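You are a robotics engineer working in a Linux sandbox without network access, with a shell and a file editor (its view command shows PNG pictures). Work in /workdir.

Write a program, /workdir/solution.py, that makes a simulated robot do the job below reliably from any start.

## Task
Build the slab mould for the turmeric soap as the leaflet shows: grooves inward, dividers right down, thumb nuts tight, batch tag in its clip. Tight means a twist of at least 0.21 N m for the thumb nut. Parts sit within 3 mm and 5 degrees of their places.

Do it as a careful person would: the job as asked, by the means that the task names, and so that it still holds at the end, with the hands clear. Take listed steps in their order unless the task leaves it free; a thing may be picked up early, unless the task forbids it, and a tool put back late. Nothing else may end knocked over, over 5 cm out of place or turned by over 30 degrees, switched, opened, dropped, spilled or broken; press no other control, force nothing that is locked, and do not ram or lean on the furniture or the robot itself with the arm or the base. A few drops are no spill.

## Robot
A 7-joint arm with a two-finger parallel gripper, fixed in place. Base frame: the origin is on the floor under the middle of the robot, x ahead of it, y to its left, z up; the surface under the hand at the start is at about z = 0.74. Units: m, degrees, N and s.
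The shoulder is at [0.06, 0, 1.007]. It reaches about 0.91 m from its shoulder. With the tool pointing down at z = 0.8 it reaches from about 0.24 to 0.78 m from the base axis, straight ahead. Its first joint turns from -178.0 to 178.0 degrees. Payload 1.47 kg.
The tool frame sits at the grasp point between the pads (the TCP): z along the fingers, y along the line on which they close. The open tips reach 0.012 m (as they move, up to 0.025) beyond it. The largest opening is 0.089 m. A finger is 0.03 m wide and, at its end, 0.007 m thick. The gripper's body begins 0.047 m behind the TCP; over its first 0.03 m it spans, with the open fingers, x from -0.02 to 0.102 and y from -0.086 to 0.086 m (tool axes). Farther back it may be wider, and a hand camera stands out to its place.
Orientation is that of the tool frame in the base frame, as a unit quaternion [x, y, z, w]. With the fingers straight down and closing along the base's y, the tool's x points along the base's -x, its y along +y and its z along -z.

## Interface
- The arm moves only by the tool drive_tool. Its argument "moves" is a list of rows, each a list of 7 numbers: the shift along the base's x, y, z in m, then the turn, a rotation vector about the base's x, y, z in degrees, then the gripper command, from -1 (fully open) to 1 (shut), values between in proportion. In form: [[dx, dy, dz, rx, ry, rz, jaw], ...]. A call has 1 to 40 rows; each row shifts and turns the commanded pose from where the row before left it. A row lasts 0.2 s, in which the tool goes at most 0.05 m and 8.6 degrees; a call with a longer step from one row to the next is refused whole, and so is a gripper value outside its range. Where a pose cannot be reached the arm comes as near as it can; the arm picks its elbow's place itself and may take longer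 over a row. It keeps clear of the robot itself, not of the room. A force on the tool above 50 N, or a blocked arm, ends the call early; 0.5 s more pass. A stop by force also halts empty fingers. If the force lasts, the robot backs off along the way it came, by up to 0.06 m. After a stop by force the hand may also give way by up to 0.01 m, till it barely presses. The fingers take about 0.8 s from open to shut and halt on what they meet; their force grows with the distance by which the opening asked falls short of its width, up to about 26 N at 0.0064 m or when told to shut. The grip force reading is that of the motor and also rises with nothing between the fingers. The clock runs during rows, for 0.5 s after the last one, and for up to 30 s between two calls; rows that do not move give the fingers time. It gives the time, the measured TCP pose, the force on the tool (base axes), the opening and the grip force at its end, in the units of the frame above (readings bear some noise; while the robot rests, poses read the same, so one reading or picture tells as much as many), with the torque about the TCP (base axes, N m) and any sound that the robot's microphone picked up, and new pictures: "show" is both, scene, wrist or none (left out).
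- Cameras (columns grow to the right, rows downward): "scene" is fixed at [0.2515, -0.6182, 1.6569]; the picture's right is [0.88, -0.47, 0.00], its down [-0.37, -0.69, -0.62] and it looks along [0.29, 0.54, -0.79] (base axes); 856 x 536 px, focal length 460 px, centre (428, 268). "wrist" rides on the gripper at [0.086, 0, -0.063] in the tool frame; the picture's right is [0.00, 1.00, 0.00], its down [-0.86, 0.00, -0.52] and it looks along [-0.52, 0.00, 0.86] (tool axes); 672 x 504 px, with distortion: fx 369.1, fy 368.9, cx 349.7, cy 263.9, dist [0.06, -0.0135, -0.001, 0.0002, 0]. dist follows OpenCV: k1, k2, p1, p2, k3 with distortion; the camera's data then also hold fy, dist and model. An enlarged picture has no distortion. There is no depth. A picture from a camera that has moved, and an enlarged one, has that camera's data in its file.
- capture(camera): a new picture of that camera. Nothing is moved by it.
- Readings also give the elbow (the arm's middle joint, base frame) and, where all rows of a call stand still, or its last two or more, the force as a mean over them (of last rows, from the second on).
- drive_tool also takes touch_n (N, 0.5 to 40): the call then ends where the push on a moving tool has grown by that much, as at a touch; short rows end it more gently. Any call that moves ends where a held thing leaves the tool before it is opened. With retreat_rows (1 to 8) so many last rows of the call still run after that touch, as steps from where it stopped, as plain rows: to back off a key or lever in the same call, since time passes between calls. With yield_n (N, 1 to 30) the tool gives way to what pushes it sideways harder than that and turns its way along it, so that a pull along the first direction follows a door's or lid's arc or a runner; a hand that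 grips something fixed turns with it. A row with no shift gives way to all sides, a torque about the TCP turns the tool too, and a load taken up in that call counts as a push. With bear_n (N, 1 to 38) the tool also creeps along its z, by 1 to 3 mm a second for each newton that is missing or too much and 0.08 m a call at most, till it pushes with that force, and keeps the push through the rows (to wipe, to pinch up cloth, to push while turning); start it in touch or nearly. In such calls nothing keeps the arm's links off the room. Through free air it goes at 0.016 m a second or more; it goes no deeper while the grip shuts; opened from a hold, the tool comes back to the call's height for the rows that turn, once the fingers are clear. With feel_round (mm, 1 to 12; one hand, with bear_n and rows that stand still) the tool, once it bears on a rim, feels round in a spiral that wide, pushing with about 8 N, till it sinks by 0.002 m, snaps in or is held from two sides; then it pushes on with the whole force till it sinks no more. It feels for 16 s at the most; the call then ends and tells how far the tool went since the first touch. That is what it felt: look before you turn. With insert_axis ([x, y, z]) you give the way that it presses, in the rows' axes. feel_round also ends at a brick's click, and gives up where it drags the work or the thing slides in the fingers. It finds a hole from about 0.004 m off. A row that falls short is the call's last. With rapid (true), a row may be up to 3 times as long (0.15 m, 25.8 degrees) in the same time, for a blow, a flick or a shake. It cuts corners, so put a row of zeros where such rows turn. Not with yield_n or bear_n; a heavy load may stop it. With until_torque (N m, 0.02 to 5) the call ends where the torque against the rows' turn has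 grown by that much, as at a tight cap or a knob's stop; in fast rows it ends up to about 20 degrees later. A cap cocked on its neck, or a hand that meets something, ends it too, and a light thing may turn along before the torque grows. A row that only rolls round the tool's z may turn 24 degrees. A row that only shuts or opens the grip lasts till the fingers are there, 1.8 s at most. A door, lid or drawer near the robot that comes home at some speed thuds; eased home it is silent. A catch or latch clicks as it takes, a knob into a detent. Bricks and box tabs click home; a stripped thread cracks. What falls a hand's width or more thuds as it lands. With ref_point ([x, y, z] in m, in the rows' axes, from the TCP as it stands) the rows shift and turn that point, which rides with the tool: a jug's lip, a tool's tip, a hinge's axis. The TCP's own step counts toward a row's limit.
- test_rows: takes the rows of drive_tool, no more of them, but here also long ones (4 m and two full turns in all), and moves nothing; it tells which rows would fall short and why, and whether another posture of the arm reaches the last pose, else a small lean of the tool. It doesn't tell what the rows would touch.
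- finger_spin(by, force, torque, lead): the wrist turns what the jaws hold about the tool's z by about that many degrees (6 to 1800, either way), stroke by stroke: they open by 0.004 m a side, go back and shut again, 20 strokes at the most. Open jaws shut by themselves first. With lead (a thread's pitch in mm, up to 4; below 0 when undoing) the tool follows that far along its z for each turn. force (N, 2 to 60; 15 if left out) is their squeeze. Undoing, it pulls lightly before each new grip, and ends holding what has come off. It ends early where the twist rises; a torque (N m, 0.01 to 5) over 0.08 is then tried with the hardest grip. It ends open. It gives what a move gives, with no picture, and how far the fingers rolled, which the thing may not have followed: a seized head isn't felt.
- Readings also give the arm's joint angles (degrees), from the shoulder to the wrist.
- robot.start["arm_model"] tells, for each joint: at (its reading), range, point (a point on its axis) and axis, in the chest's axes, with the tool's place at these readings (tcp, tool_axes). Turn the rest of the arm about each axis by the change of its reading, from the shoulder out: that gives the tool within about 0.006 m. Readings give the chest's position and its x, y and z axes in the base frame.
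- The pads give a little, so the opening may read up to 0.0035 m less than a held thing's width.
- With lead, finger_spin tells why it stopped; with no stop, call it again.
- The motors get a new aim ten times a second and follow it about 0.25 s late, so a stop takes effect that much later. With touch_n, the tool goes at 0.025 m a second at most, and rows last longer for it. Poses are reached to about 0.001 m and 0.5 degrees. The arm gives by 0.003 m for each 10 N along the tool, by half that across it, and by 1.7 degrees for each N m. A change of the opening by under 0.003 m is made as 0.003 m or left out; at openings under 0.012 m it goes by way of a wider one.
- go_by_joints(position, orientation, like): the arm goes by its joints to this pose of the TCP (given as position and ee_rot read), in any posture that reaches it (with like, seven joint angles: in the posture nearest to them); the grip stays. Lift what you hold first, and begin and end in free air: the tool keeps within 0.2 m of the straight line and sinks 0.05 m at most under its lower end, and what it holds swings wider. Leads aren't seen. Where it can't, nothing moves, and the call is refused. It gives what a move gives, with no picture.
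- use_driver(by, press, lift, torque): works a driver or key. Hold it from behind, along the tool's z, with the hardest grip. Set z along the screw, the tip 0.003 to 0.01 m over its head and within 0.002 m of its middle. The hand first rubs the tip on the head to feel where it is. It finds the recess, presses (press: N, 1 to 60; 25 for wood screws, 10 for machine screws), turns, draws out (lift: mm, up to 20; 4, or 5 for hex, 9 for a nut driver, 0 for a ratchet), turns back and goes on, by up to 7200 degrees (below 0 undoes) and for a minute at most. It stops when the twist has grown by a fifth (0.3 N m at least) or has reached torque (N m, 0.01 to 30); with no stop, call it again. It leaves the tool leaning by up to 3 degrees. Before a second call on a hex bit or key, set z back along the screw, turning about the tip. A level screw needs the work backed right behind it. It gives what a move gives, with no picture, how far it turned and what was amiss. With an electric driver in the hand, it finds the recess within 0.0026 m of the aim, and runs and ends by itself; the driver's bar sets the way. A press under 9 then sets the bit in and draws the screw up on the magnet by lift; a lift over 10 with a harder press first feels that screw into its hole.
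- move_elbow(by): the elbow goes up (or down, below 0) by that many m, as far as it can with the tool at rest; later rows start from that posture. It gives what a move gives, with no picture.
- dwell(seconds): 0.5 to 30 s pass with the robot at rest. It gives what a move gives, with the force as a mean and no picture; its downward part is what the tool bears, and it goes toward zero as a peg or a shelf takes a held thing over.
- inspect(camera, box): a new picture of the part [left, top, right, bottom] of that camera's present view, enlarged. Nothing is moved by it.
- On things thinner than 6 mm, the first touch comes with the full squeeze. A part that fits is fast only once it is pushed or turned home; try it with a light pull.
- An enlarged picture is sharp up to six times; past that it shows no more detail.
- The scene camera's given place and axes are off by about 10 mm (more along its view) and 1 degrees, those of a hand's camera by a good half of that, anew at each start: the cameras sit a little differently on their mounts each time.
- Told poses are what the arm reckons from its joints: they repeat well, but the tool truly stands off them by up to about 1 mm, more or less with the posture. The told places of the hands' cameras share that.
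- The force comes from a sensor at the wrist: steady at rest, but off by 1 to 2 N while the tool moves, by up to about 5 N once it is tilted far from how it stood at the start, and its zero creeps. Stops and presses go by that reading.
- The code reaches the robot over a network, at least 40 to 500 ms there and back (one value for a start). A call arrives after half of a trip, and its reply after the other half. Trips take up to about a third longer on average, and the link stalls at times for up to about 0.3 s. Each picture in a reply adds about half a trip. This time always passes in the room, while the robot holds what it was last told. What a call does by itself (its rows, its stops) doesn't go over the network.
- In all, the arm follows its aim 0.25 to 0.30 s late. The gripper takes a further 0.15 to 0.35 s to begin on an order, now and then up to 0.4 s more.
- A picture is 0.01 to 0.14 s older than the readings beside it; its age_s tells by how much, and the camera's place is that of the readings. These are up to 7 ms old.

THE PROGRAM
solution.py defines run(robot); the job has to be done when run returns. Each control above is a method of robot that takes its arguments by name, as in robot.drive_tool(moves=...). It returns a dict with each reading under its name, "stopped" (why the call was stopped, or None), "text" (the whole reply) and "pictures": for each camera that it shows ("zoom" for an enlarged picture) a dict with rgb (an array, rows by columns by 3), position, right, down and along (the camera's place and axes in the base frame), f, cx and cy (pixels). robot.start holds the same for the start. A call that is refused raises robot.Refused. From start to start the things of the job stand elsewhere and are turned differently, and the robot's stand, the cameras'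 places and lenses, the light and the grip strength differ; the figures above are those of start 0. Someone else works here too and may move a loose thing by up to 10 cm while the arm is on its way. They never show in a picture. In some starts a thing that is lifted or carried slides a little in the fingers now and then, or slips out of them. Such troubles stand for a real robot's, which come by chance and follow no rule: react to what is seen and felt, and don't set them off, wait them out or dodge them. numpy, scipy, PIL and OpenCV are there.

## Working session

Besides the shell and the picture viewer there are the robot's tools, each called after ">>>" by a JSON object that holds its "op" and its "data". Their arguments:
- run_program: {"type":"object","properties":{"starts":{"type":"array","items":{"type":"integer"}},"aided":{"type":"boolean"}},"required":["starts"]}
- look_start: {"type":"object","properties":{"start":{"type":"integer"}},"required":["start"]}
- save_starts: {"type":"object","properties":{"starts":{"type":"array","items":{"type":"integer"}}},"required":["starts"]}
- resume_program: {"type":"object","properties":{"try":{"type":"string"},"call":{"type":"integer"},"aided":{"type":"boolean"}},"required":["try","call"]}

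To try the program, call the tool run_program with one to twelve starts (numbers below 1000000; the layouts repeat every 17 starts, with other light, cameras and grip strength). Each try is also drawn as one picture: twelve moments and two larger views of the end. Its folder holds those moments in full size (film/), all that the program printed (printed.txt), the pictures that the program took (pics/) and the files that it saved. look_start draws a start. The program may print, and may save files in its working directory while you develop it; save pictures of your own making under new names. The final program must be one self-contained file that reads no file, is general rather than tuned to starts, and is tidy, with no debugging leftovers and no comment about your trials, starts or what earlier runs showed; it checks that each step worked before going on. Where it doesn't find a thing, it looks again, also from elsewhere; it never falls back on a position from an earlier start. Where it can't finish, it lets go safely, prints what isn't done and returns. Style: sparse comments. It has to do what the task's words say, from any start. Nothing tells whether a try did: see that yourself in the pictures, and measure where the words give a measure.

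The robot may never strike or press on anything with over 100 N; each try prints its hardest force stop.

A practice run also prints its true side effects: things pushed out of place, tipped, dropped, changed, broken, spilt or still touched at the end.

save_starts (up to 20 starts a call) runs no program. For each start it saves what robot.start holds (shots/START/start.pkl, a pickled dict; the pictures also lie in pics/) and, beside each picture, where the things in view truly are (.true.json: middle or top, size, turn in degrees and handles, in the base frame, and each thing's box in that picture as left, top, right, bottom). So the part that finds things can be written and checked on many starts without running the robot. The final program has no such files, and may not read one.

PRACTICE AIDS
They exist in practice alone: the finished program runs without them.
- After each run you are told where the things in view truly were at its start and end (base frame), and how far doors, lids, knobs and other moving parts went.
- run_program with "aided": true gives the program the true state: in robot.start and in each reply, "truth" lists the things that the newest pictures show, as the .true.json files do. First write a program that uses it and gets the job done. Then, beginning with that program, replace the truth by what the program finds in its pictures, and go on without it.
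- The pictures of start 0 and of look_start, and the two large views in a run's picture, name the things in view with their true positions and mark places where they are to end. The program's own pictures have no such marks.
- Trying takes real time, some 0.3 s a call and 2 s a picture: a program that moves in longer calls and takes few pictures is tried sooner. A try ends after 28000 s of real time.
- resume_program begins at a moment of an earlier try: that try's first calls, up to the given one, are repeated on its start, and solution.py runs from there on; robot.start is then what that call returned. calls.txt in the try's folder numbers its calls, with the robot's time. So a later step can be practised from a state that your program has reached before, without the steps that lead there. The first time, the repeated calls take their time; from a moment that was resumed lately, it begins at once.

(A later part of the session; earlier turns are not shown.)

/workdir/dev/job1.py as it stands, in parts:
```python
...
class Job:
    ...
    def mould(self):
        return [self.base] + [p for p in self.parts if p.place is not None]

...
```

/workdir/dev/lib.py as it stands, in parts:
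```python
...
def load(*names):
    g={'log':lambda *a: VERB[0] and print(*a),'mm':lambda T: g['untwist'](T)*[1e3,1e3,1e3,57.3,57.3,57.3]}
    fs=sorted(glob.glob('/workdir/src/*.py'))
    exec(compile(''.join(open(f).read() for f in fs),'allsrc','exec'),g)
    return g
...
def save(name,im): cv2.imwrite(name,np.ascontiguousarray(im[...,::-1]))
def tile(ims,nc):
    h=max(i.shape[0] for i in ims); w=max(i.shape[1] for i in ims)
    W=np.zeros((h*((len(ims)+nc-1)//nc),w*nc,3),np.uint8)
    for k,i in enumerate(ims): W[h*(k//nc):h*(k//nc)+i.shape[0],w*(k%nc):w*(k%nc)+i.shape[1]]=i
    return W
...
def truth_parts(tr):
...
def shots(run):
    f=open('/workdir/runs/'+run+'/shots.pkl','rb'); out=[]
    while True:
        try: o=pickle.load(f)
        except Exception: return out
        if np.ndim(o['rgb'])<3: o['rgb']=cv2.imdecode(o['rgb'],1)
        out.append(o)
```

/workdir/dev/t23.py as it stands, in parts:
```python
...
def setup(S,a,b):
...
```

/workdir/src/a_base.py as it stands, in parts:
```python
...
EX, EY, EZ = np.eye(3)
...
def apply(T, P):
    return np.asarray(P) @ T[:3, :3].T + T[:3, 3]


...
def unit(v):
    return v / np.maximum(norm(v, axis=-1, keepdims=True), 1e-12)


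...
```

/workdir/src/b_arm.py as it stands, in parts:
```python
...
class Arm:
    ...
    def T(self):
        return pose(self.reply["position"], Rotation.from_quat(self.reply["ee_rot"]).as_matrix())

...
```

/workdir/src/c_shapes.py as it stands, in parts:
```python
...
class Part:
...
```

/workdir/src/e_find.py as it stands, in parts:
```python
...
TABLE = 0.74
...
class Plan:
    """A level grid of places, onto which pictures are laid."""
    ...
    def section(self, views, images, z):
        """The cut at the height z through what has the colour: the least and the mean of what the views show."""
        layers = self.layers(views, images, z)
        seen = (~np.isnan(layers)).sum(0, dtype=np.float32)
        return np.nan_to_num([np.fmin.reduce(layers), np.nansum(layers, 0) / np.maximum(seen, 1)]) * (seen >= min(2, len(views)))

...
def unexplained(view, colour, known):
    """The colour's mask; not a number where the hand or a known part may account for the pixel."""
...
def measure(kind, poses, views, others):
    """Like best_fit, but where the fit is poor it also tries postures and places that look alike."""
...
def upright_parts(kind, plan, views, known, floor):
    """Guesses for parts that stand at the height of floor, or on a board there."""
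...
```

View /tmp/m.png

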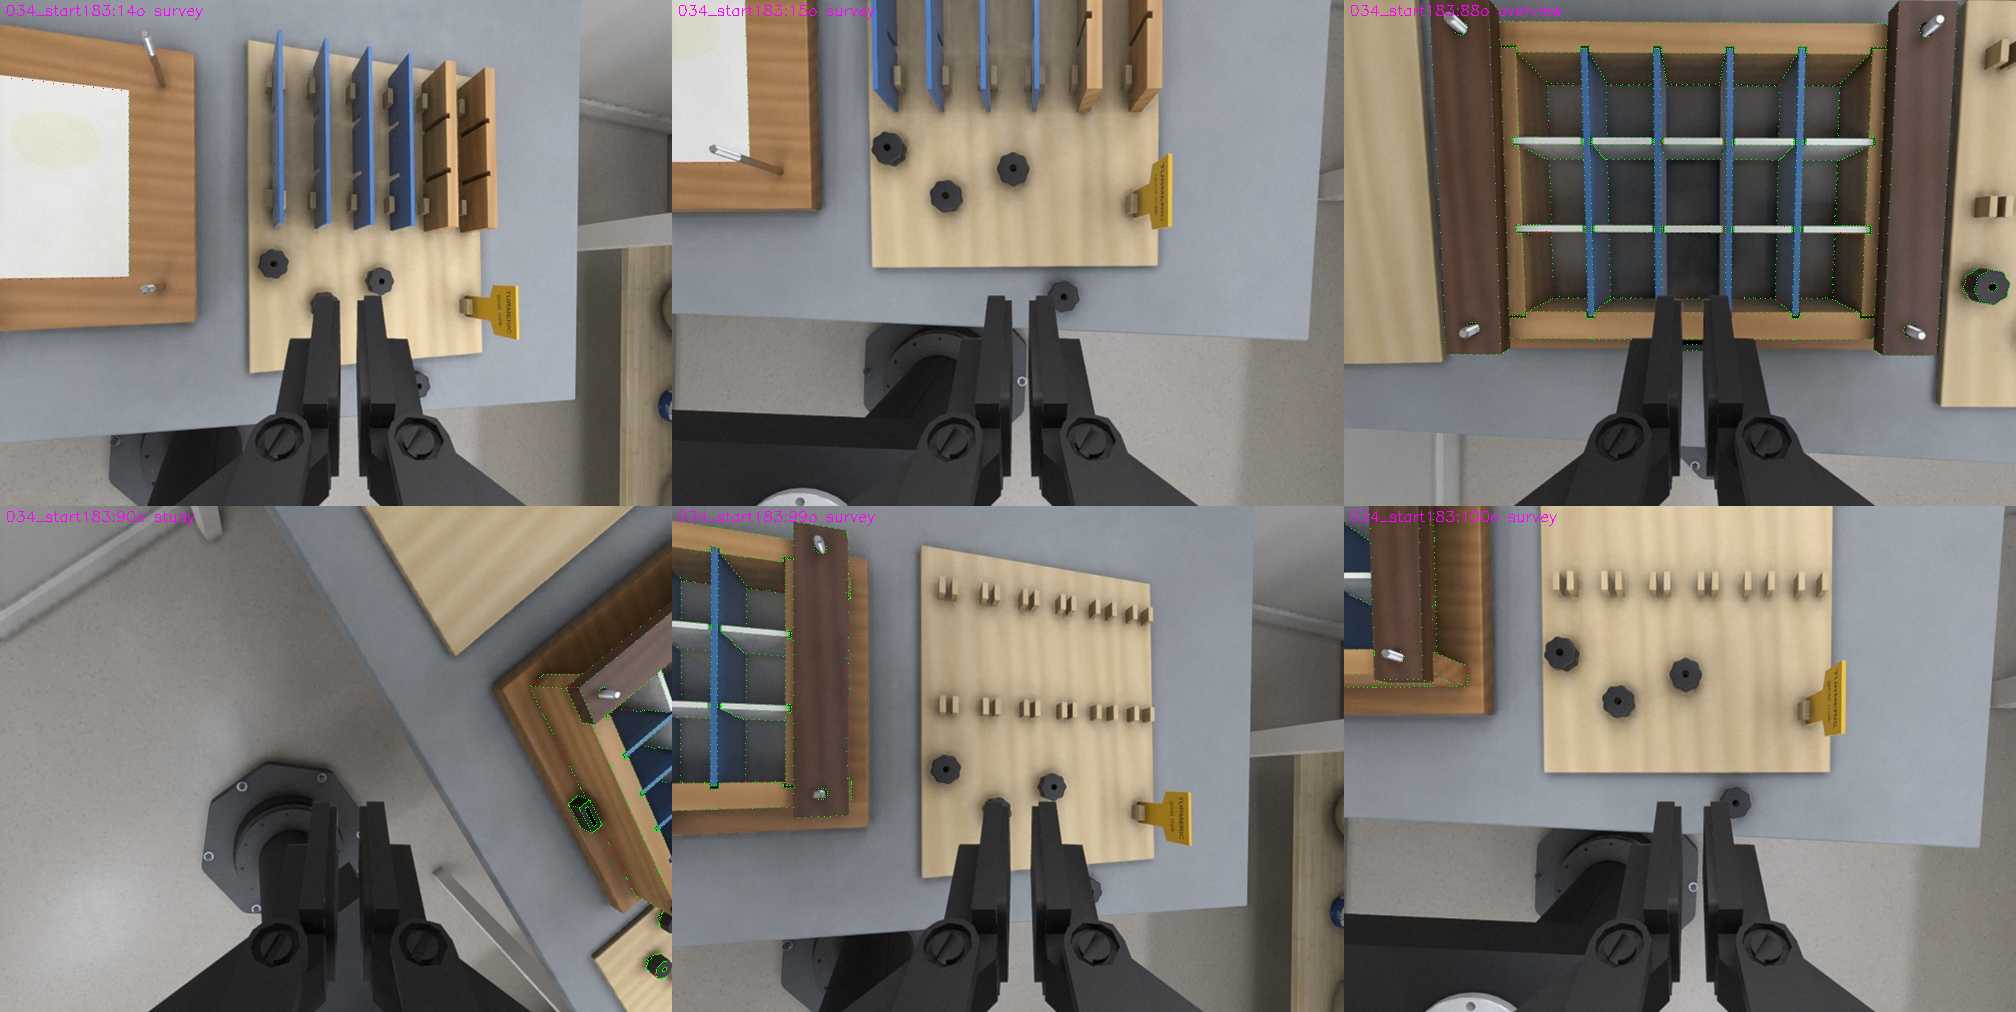

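```bash
cd /workdir/dev && cat ../src/f_plan.py | sed -n 1,190p; cat t20.py
```

```text
# ---------------------------------------------------------------- places and grips

ACROSS = rot(EZ, np.pi / 2)
PLACES = {
    "long wall": [pose([0, 0.0884, 0.025], rot(EZ, np.pi)), pose([0, -0.0884, 0.025])],
    "short wall": [pose([0.114, 0, 0.025], ACROSS), pose([-0.114, 0, 0.025], ACROSS.T)],
    "long divider": [pose([0, y * MM, 0.025]) for y in (27, -27)],
    "cross divider": [pose([x * MM, 0, 0.025], ACROSS) for x in CROSSINGS],
    "clamp bar": [pose([x * MM, 0, 0.056], ACROSS) for x in (-134, 134)],
    "thumb nut": [pose(p + 0.0705 * EZ) for p in STUDS],
    "batch tag": [pose([0, -0.11, 0.041])],
}
ENTRY = {"long wall": 0.073, "short wall": 0.05, "long divider": 0.05, "cross divider": 0.05,
         "clamp bar": 0.023, "thumb nut": 0.011, "batch tag": 0.0136}
RACK_BLOCKS = {"long wall": 0.095, "short wall": 0.055, "long divider": 0.09, "cross divider": 0.055, "batch tag": 0.0}
DEPTHS = {"clamp bar": (10,), "thumb nut": (13,), "batch tag": (28, 20)}
PITCHES = (0, 10, -10, 20, -20, 28, -28, 36, -36, 45, -45)
TRAY = TABLE + 0.008


class Grip:
    """A way to hold a part: the tool's pose G in the part's frame."""

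    def __init__(self, G, width, cost, spare=0.014):
        self.G, self.width, self.cost = G, width, cost
        self.opening = width + spare
        self.path = [G]

    def turned(self, turn):
        self.G, self.path = turn @ self.G, [turn @ G for G in self.path]
        return self


def grip_from(side, height, width, yaw, pitch, depth, offset, cost, spare=0.014):
    """Fingers down onto the face that the rotation side turns up, their lowest corner depth below it."""
    R, corner = hand(yaw * DEG, pitch * DEG), 0.015 * abs(np.sin(pitch * DEG))
    tip = np.array([offset, 0, height - depth + corner]) + R[:, 2] * [1, 1, 0] * max(0.0, depth - corner) / 2
    G = pose(R=side) @ pose(tip - R[:, 2] * tip_reach(width), R)
    return Grip(G, width, cost + 3 * abs(pitch * DEG) + 25 * abs(offset), spare)


def offsets(part):
    """Places along a part at which it can be held without tilting."""
    limit = {"thumb nut": 0, "batch tag": 0, "long wall": 0.03}.get(part.kind, 0.045)
    return sorted({s * x for x in np.arange(0, limit + 1e-6, 0.015) for s in (1, -1)})


def top_grips(part):
    """Grips from the top, by the thickness, with which a part can be put in."""
    half, nut = part.shape.half, part.kind == "thumb nut"
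    ways = product(range(0, 360, 45 if nut else 180), [0] if nut else PITCHES,
                   enumerate(DEPTHS.get(part.kind, (36, 28, 18))), offsets(part), (0.014, 0.007))
    return [grip_from(np.eye(3), half[2], 2 * half[1], yaw, pitch, depth * MM, offset, 0.4 * rank + (spare < 0.01), spare)
            for yaw, pitch, (rank, depth), offset, spare in ways]


def tipped(part, angle, side):
    """The turn that tips a part's top toward its +y, about its bottom edge on the given side."""
    return about(part.shape.half * [0, side, -1], rot(EX, -angle * DEG))


def leaning_grips(part):
    """Grips on a standing wall with the hand aslant: the wall tips toward it as the fingers shut."""
    grips = []
    for angle, yaw, pitch in product((8, -8, 15, -15), (0, 180), PITCHES):
        half = part.shape.half
        grip = grip_from(np.eye(3), half[2], 2 * half[1], yaw, pitch, 0.028, 0, 1.5 + abs(angle) / 8, 0.036)
        grip.path = [tipped(part, angle, np.sign(angle)) @ grip.G]
        grips.append(grip)
    return grips


def flat_grips(part):
    """Grips across a plate that lies on its face; on the thick long wall the hand may also lean across it, to reach farther."""
    half, up = part.shape.half, np.sign(part.T[2, 1])
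    side, middle = rot(EX, -up * np.pi / 2), 0.0
    if part.kind == "batch tag":
        side, middle = np.array([EZ, np.cross(up * EY, EZ), up * EY]).T, 0.022
    pitches, beyond = (PITCHES, -0.002) if half[1] > 0.003 else (PITCHES[:3], 0.002)
    rolls = (0, 8, -8, 14, -14) if part.kind == "long wall" else (0,)
    grips = []
    for yaw, pitch, offset, roll, narrow in product((0, 180), pitches, offsets(part), rolls, (0, 1)):
        depth = 2 * half[1] + beyond + 0.002 * bool(roll) - 0.0015 * narrow
        grip = grip_from(side, half[1], 0.05, yaw, pitch, depth, offset + middle, abs(roll) / 4 + narrow, 0.014 - 0.008 * narrow)
        grips.append(grip.turned(about(side @ [0, -0.025 * np.sign(roll), -half[1]], rot(EX, roll * DEG))))
    return grips


def lever_grips(part):
    """Grips by the thickness on a flat plate with air under its top edge: the slanting fingers pinch it and tip it up."""
    half, up = part.shape.half, np.sign(part.T[2, 1])
    corner = half * [0, -up, 1]
    grips = []
    for angle, depth, yaw, pitch in product((20, 30, 40, 46), (0.022, 0.018, 0.014), (0, 180), (0, 15, -15)):
        sin, cos = np.sin(angle * DEG), np.cos(angle * DEG)
        raised = tipped(part, up * angle, -up)
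        grip = grip_from(np.eye(3), half[2], 2 * half[1], yaw, pitch, depth, 0, angle / 20 - depth * 60 + 1)
        pinch = (grip.width + depth * sin) / cos
        grip.opening = pinch + 0.008
        back = tip_reach(grip.width) - tip_reach(pinch)
        under = corner - apply(raised, corner) + up * raised[:3, 1] * ((pinch - grip.width) / 2 - 0.001)
        grip.path = [shifted(raised @ grip.G, under) @ pose(back * EZ), raised @ grip.G]
        if (depth + grip.width * sin) / cos < 0.045:
            grips.append(grip)
    return grips


def upright_frame(part):
    """The turn after which a plate's higher long edge counts as its top."""
    return TURNED_OVER if part.T[2, 2] < 0 else np.eye(4)


def edge_grips(part):
    """Grips on a plate's higher long edge that do for moving it about: also shallow ones, and ones on its very ends."""
    half, turn = part.shape.half, upright_frame(part)
    ends = [] if part.kind in ("long wall", "batch tag") else [s * (half[0] - x) for s in (1, -1) for x in (0.012, 0.004, -0.002)]
    ways = product((0, 180), PITCHES[:7], ((0.028, 0), (0.018, 0.5), (0.011, 1.5)), offsets(part) + ends,
                   ((0.014, 0), (0.007, 0.7), (0.003, 2)))
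    grips = [grip_from(np.eye(3), half[2], 2 * half[1], yaw, pitch, depth, offset, shallow + narrow, spare)
             for yaw, pitch, (depth, shallow), offset, (spare, narrow) in ways]
    if abs(part.T[2, 1]) > 0.3:
        grips += lever_grips(Part(part.kind, part.T @ turn))
    return [grip.turned(turn) for grip in grips]


def nut_grips(part):
    """Grips on a nut in any posture, closing level and across its axis."""
    axis = part.T[:3, 2]
    yaws = [heading(-axis), heading(axis)] if abs(axis[2]) < 0.98 else np.radians(range(0, 360, 45))
    grips = []
    for yaw, pitch in product(yaws, PITCHES):
        R = hand(yaw, pitch * DEG)
        tip = part.p + R[:, 2] * 0.004
        tip[2] = max(tip[2], lowest(part.T, part.shape.boxes) + 0.002 + 0.015 * abs(np.sin(pitch * DEG)))
        slant = np.arccos(np.clip(-R[:, 2] @ axis, -1, 1)) - max(0, np.arccos(axis[2]) - np.pi / 2)
        grips.append(Grip(inv(part.T) @ pose(tip - R[:, 2] * tip_reach(0.028), R), 0.028, 4 * (pitch * DEG) ** 2 + 6 * slant ** 2))
    return grips


def rotvec_to_upright(T):
    axis = np.cross(T[:3, 2], EZ)
    return (unit(axis) if norm(axis) > 0.02 else T[:3, 0]) * np.arccos(np.clip(T[2, 2], -1, 1))


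def lowest(T, boxes):
    return (apply(T, boxes.mean(1))[:, 2] - (boxes[:, 1] - boxes[:, 0]) / 2 @ np.abs(T[2, :3])).min()


def shelves(part, mould):
    """Poses on the half-built mould, in its frame, at which a flat plate has air under its top edge."""
    kind, half = part.kind, part.shape.half
    flat = rot(EX, np.sign(part.T[2, 1]) * np.pi / 2)
    if kind == "batch tag":
        return [pose([s * 0.130, y, 0.062 + half[1]], rot(EZ, yaw) @ flat) for s in (-1, 1) for y in (0, 0.02, -0.02)
                for yaw in (np.pi / 2, -np.pi / 2) if (rot(EZ, yaw) @ flat)[0, 2] * s > 0]
    lines = [(np.array([0, 0, 0.05]), EY)]
    if "wall" in kind:
        lines = []
        for wall in (other for other in mould if other.kind == "long wall"):
            low, middle = (-0.12, 0.105) if kind == "long wall" else (-0.052, half[0])
            side = np.array([1, np.sign(wall.place[1, 3]), 1])
            slope = unit(np.array([0, 0.0794 - low, 0.05]))
            lines.append(((low * EY + slope * middle) * side, slope * side))
    poses = []
    for (middle, slope), x, way in product(lines, np.arange(-6, 7) * 0.011, (1, -1)):
        along = slope * way
        face = np.cross(EX, slope * np.sign(slope[1]))
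        poses.append(pose(middle + x * EX + face * half[1], np.array([along, np.cross(face, along), face]).T @ flat))
    return poses


def furniture(site):
    """The leaflet behind the base, and the room's wall at the bench's end."""
    return [Part("leaflet", site @ pose([0, 0.17, -0.02], rot(EX, -20 * DEG)), blocks([[(-0.25, 0, 0), (0.25, 0.1, 0.35)]])),
            Part("bench end", site, blocks([[(-1.0, -0.3, -0.02), (-0.63, 0.5, 0.8)]]))]


def racks(parts):
    """The blocks between which parts stand on the boards."""
    found = []
    for part in parts:
        if part.kind in RACK_BLOCKS and part.T[2, 2] > 0.999 and lowest(part.T, part.shape.hull) > TABLE + 0.005:
            x, (_, y, z) = RACK_BLOCKS[part.kind], part.shape.half
            pairs = [[(s * x - 0.009, -y - 0.008, -z), (s * x + 0.009, y + 0.008, 0.016 - z)] for s in (-1, 1)]
            found.append(Part("rack", part.T, blocks(pairs)))
    return found
from lib import *
import time
WANT={"clamp bar":2,"cross divider":4,"long divider":2,"long wall":2,"short wall":2,"batch tag":1,"thumb nut":4}
def redo(run):
    S=shots(run); idx=[i for i,s in enumerate(S) if s['name']=='survey'][:9]
    lens=Lens(); lens.seat=S[idx[0]]['seat']; lens.cast=S[idx[0]]['cast']; mould=shot_parts(S[idx[0]])[:2]
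    mk=lambda s: View(s,s['T'],s['w'],lens)
    first=[mk(s) for s in S[:idx[0]] if s['name']=='begin'][-5:]
    lens.blur=blur_of(mould[0],first)
    V=[mk(S[i]) for i in [idx[0]-1]+idx]
    tr=[]
    for i in idx:
        for t in truth_parts(S[i]['truth'] or []):
            if not any(q.kind==t.kind and norm(q.p-t.p)<.003 for q in tr): tr.append(t)
    return S,lens,mould,first,V,tr
if __name__=='__main__':
  VERB[0]='-v' in sys.argv
  for run in [a for a in sys.argv[1:] if a!='-v']:
    S,lens,mould,first,V,tr=redo(run); t0=time.time()
    F=find_parts(V,mould,WANT); t1=time.time(); s0=mm(lens.seat); n0=len(F)
    sup=calibrate(lens,mould[0],F,first+V,(2.5,1.5,1.5,1,1)); mould[1].T=mould[0].T; t2=time.time()
    F=find_parts(V,mould,WANT,F)
    print(run,'blur %.2f'%lens.blur,'t %.0f %.0f %.0f'%(t1-t0,t2-t1,time.time()-t2),n0,len(F),'cal %.2f'%sup,mm(lens.seat)-s0,' '.join('%s%s%.0f'%(p.kind[0],p.kind.split()[1][0],p.support*100) for p in F))
    for p in tr:
        if p.kind=='base': continue
        c=[f for f in F if f.kind==p.kind]; f=min(c,key=lambda f:norm(f.p-p.p)) if c else None
        if f is None or norm(f.p-p.p)>.003 or p.tilt or ('wall' in p.kind and f.T[:3,0]@p.T[:3,0]<.99) or f.T[2,2]<.998:
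            print('   ',p.kind,p.p*1e3,'tilt',p.tilt,*(() if f is None else ((f.p-p.p)*1e3,'tilt %.0f'%np.degrees(np.arccos(f.T[2,2])),'x.x %.2f'%(f.T[:3,0]@p.T[:3,0]),'%.2f'%f.support)))
    for f in F:
        if f.kind=='thumb nut' and f.T[2,2]<.998: print('    found nut',f.p*1e3,'tilt %.0f'%np.degrees(np.arccos(f.T[2,2])),'%.2f'%f.support)
  import resource; print('mem',resource.getrusage(resource.RUSAGE_SELF).ru_maxrss//1024)
```

```bash
cd /workdir/dev && cat > /tmp/a.py <<'EOF'
from t23 import *
S=shots('034_start183'); V,mould,wanted,earlier=setup(S,93,103)
plan=Plan(mould[0].T,(-0.72,-0.3),(0.72,0.3))
im=[unexplained(v,'dark',mould) for v in V]
sec=plan.section(V,im,TABLE+0.016)
G=upright_parts('thumb nut',plan,V,mould,TABLE)
for g in G:
    p=measure('thumb nut',[g.T],V,mould); print(g.p*1e3,apply(inv(mould[0].T),g.p)*1e3,p.p*1e3,p.T[2,2],p.support)
f=lambda a:cv2.cvtColor(np.where(np.isnan(a),100,a*255).astype(np.uint8),cv2.COLOR_GRAY2RGB)
save('/tmp/m.png',tile([f(im[k]) for k in (6,7,8,9)]+[f(sec[0][::-1,288:]),f(sec[1][::-1,288:])],3))
EOF
PYTHONPATH=. python /tmp/a.py
```

```text
Traceback (most recent call last):
  File "/tmp/a.py", line 1, in <module>
    from t23 import *
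  File "/workdir/dev/t23.py", line 2, in <module>
    from lib import *
  File "/workdir/dev/lib.py", line 3, in <module>
    import numpy as np, cv2
ModuleNotFoundError: No module named 'cv2'
```

View /tmp/m.png

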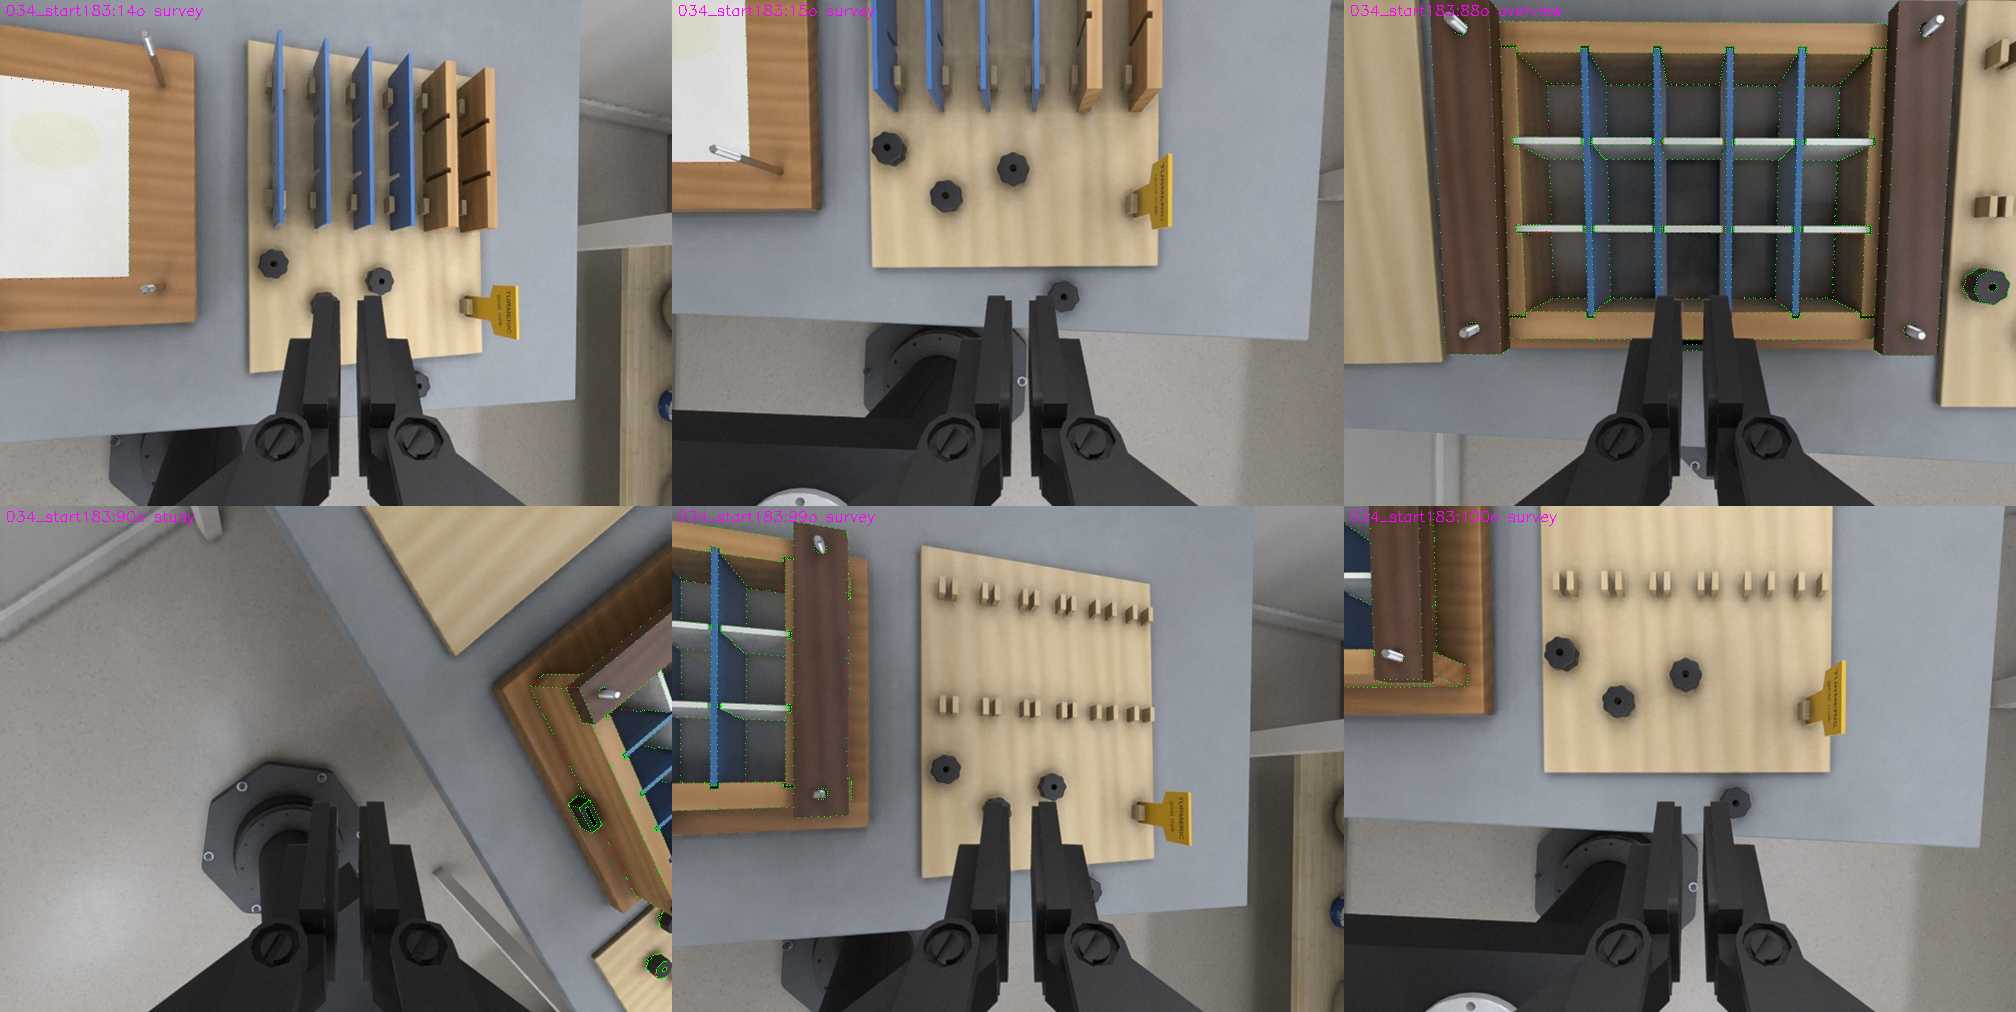

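```bash
cd /workdir/dev && cp /tmp/a.py a.py && python a.py
```

```text
[ 395.6  -124.58  752.5 ] [ 276.75 -111.74   -6.81] [ 396.45 -124.17  756.01] 0.9999999999999999 0.9118928514961336
[ 422.87 -183.17  752.5 ] [336.75 -87.74  -6.77] [ 422.4  -181.02  756.45] 1.0 0.9091926917720575
[434.81 -72.84 752.5 ] [227.25 -69.74  -6.75] [434.82 -73.13 756.11] 0.9999999999999998 0.9188471830644466
[431.81 144.82 752.5 ] [  9.75 -60.74  -6.75] [436.06 138.43 752.93] -0.6842099861526003 0.7825170168683911
[221.94 327.03 752.5 ] [-183.75 -260.24   -7.04] [216.63 329.35 750.61] -0.04130533029706511 0.7709776620519473
[196.38 273.04 752.5 ] [-131.25 -288.74   -7.07] [200.86 265.8  749.17] 0.7263536366099679 0.7578961058766664
[194.15 313.48 752.5 ] [-171.75 -288.74   -7.07] [195.65 311.24 749.58] -0.9909860471337143 0.7202997602144199
[420.76 208.81 752.5 ] [-54.75 -68.24  -6.76] [413.05 205.61 751.99] -0.011398711793510746 0.7383404473648576
```

View /tmp/m.png

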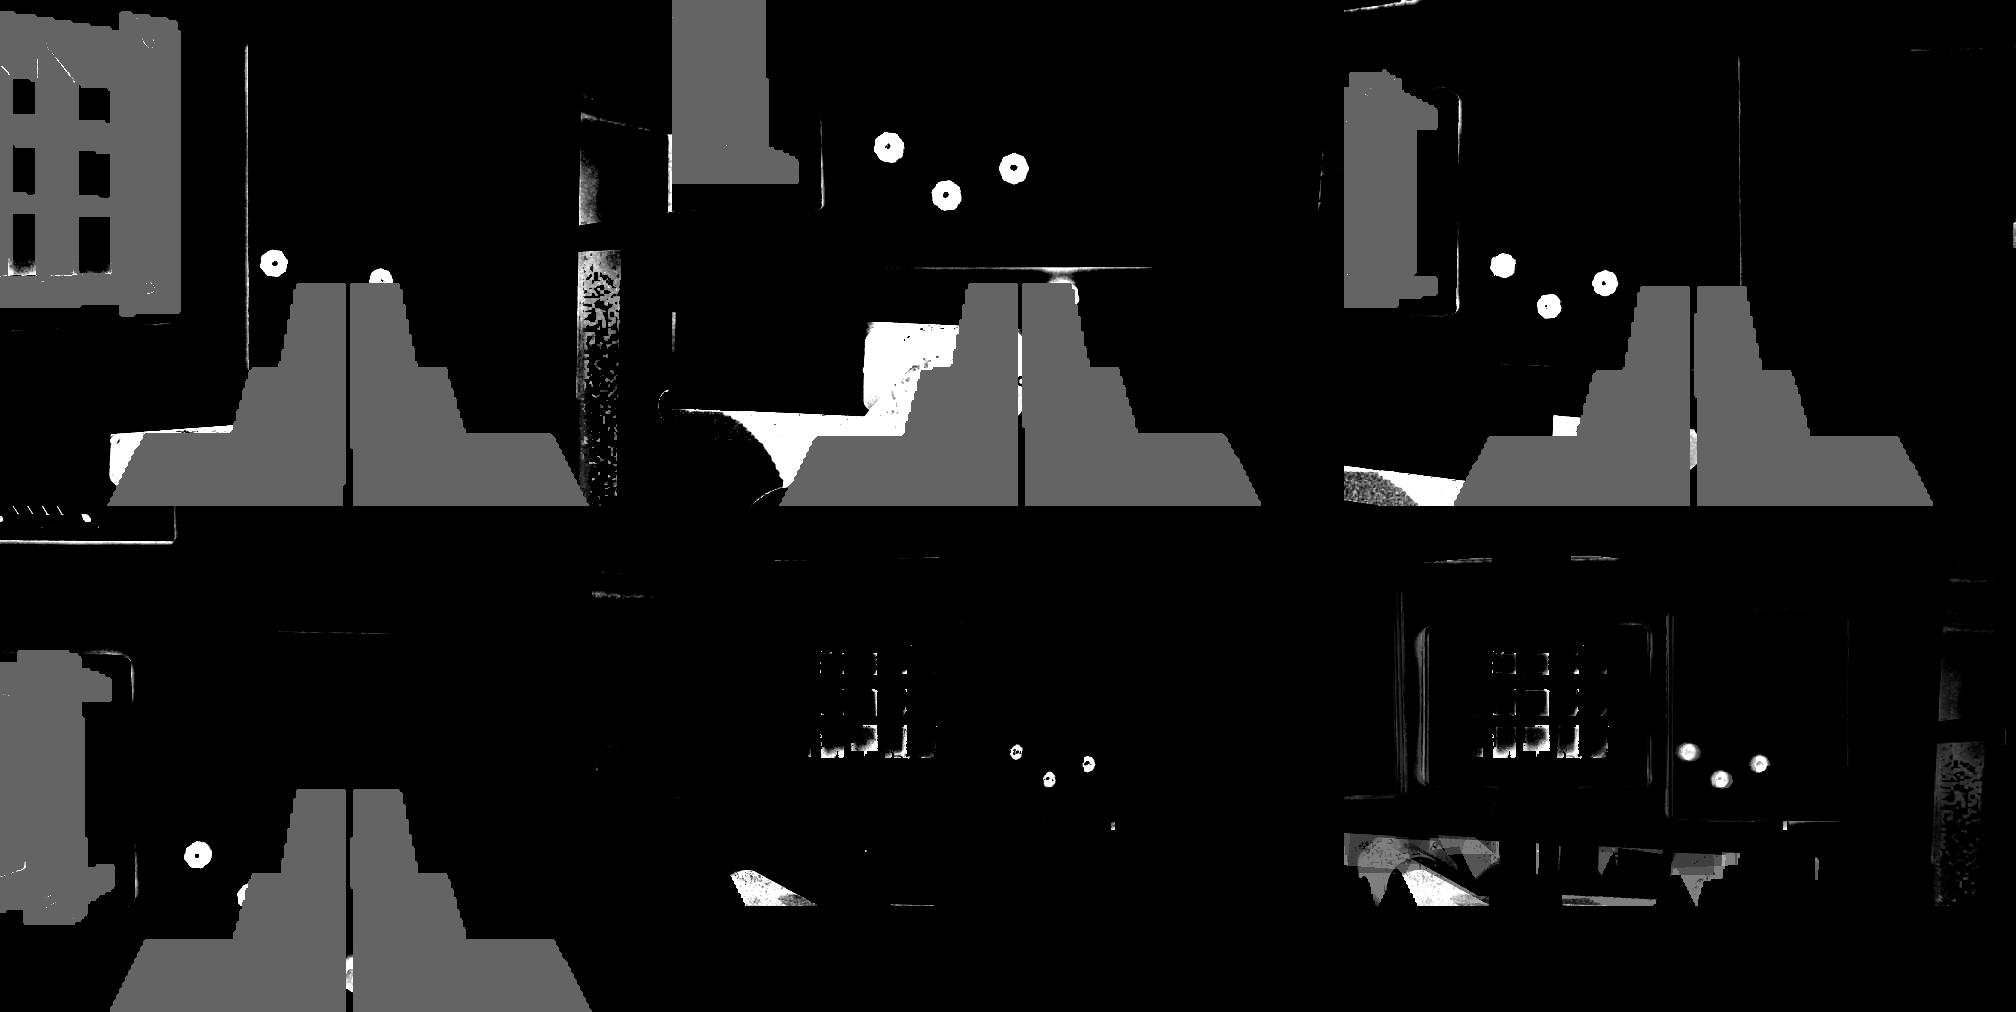

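```bash
cd /workdir/dev && cat > sides.py <<'EOF'
from lib import *
ims=[]; cache={}
for a in sys.argv[1:]:
    run,i=a.split(':'); cache.setdefault(run,None); cache[run]=cache[run] or shots(run); s=cache[run][int(i)]
    im=cv2.imdecode(s['side']['rgb'],1); im=cv2.resize(im,None,fx=660/im.shape[1],fy=660/im.shape[1],interpolation=cv2.INTER_AREA); cv2.putText(im,a+' '+s['name'],(5,15),0,.5,(255,0,255)); ims.append(im)
print({k:v for k,v in s['side'].items() if k!='rgb'},cv2.imdecode(s['side']['rgb'],1).shape)
save('/tmp/m.png',tile(ims,3))
EOF
python sides.py 034_start182:20 034_start182:37 034_start182:57 034_start182:63 034_start182:70 034_start182:74 034_start183:56 034_start194:56 034_start184:62
```

```text
{'position': array([ 0.19, -0.61,  1.45]), 'right': array([ 0.83, -0.56,  0.  ]), 'down': array([-0.36, -0.54, -0.76]), 'along': array([ 0.42,  0.63, -0.65]), 'f': 3155.3, 'cx': 696.0, 'cy': 501.9, 'age_s': 0.048} (536, 856, 3)
```

View /tmp/m.png

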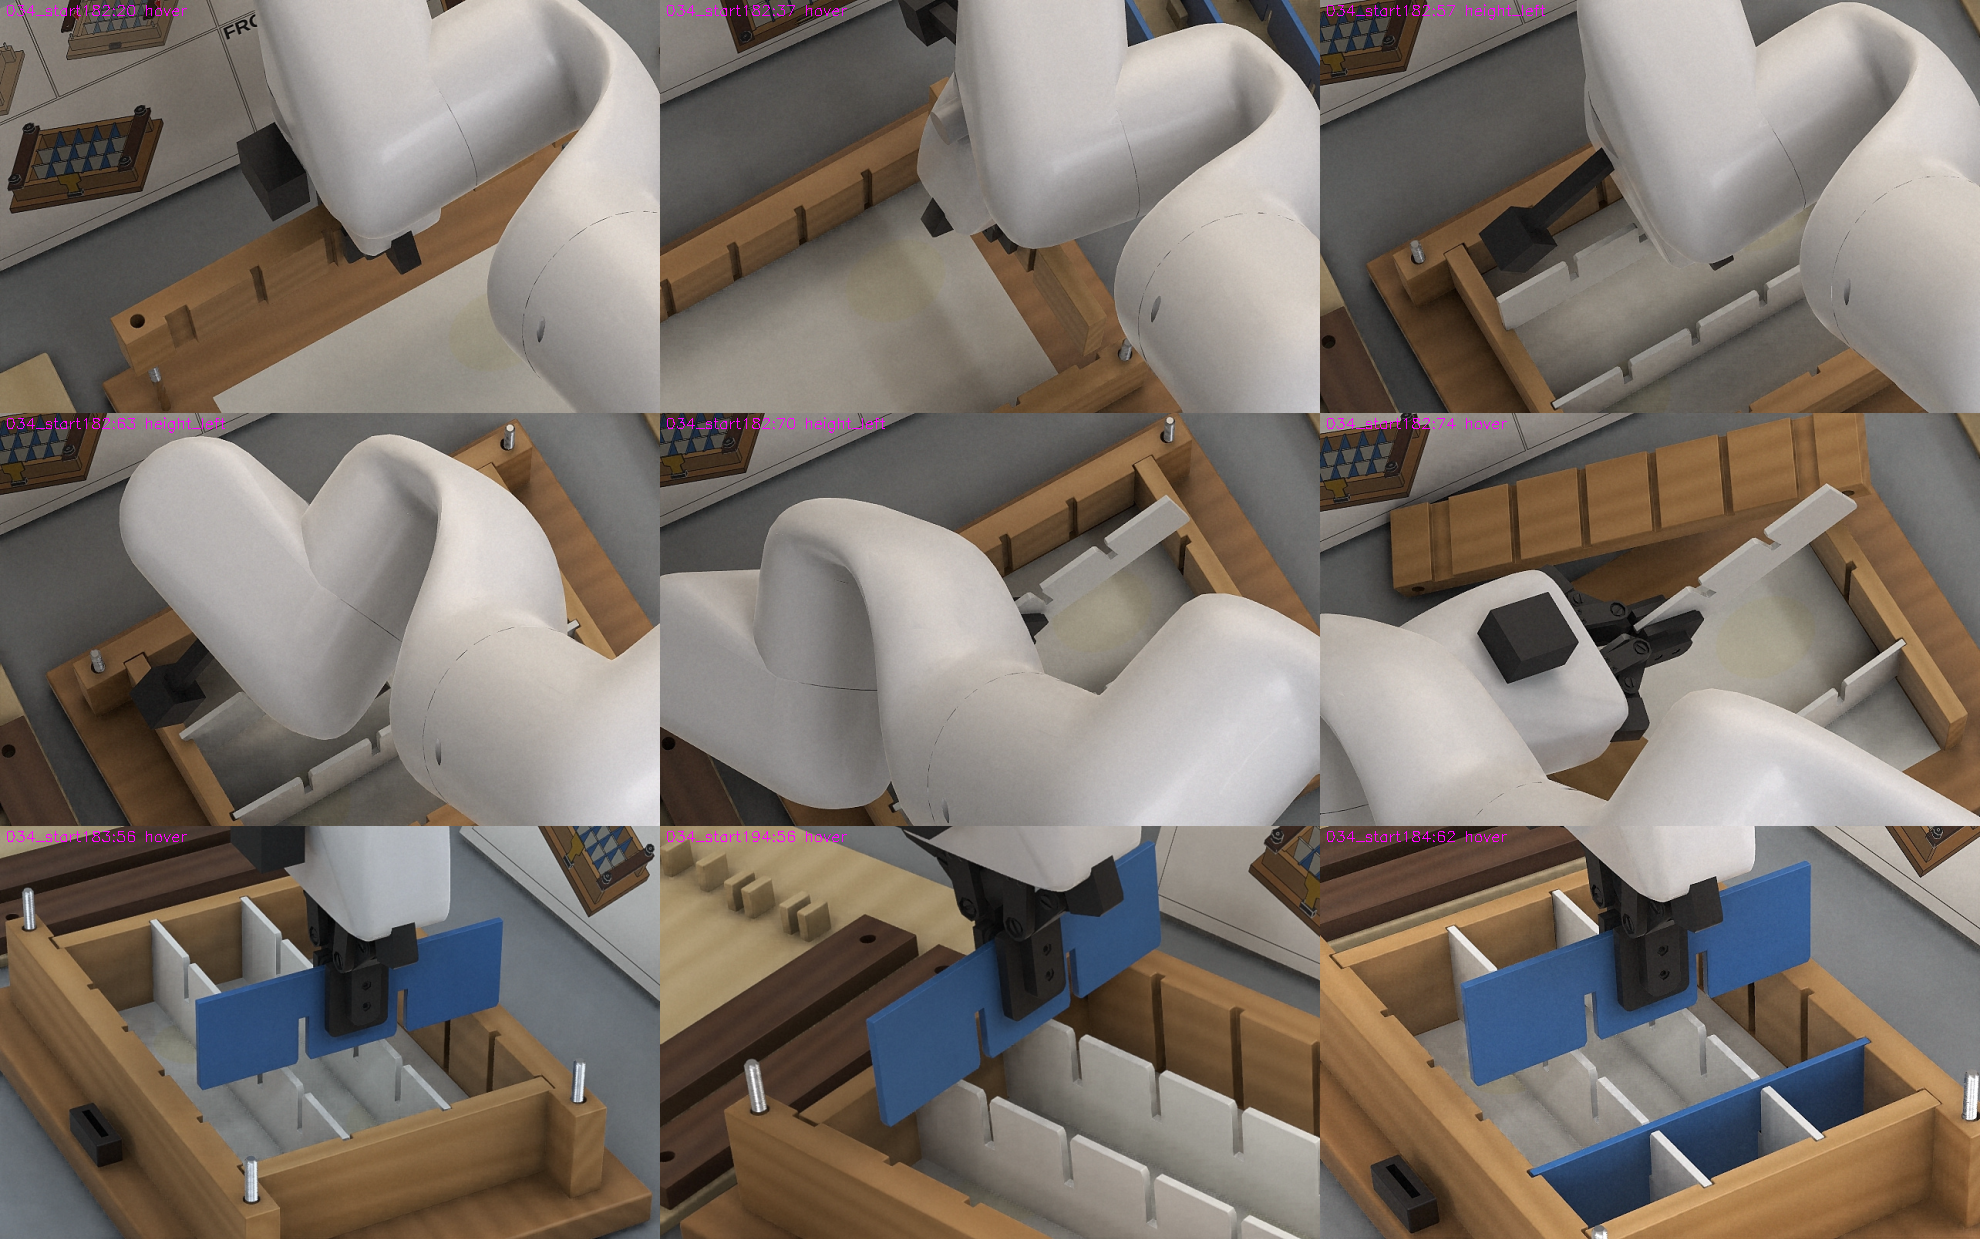

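```bash
cd /workdir/dev && ls ../runs/*/shots.pkl | awk -F/ '{printf "%s ",$3}'; cat > t27.py <<'EOF'
"""true changes of the hold between pick and the first hover"""
from lib import *
for d in sorted(sum((glob.glob('../runs/%s*/shots.pkl'%a) for a in sys.argv[1:]),[])):
    run=d.split('/')[2]; f=open(d,'rb'); S=[]
    while True:
        try: S.append(pickle.load(f))
        except Exception: break
    out=[]; n=0
    def tr(s):
        part=Part(s['held'][0],s['T']@inv(s['held'][1])); tp=[p for p in truth_parts(s['truth'] or []) if p.kind==part.kind and norm(p.p-part.p)<0.04]
        return tp and min(tp,key=lambda p:norm(p.p-part.p))
    for i,(a,b) in enumerate(zip(S,S[1:])):
        if a['name']=='pick' and b['name']=='hover' and tr(a) and tr(b):
            n+=1; e=tr(b).p-apply(b['T']@inv(a['T']),tr(a).p); x=unit(np.cross(b['T'][:3,1],EZ))
            if norm(e)>0.0025 or tr(b).tilt>1: out.append('%s%d(%.0f %.0f t%d)'%(''.join(w[0] for w in b['held'][0].split()),i+1,e@x*1e3,e[2]*1e3,tr(b).tilt))
    if out: print(run,n,' '.join(out))
EOF
python t27.py 01 02 03
```

```text
004_start6 006_start14 007_start17 007_start19 007_start20 007_start21 007_start24 007_start26 007_start28 007_start32 009_start1 009_start13 019_start113 019_start118 020_start113 021_start113 022_start113 024_start104 024_start2 025_start104 028_start144 029_start134 031_start4 032_start134 032_start155 033_start170 033_start171 033_start172 033_start173 033_start174 033_start175 033_start176 033_start177 033_start178 033_start179 034_start180 034_start181 034_start182 034_start183 034_start184 034_start185 034_start186 034_start187 034_start189 034_start194 032_start134 10 lw46(-1 -1 t179)
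033_start171 15 sw39(-0 -4 t0)
033_start172 16 cd56(1 -10 t0) cd66(-5 -19 t0) cd89(0 -5 t0) bt147(-0 -4 t0) bt155(-1 -20 t1)
033_start175 15 ld50(2 -1 t0) cd62(-1 -4 t3)
033_start176 15 sw38(-0 -4 t0)
033_start177 15 ld44(0 -3 t0) ld50(2 -5 t0)
033_start178 16 sw38(0 -4 t4) cd63(1 -6 t0)
034_start180 15 lw20(-0 -6 t0) ld51(-1 -2 t0) cb103(-1 -4 t0)
034_start189 14 cd95(1 -29 t0)
```

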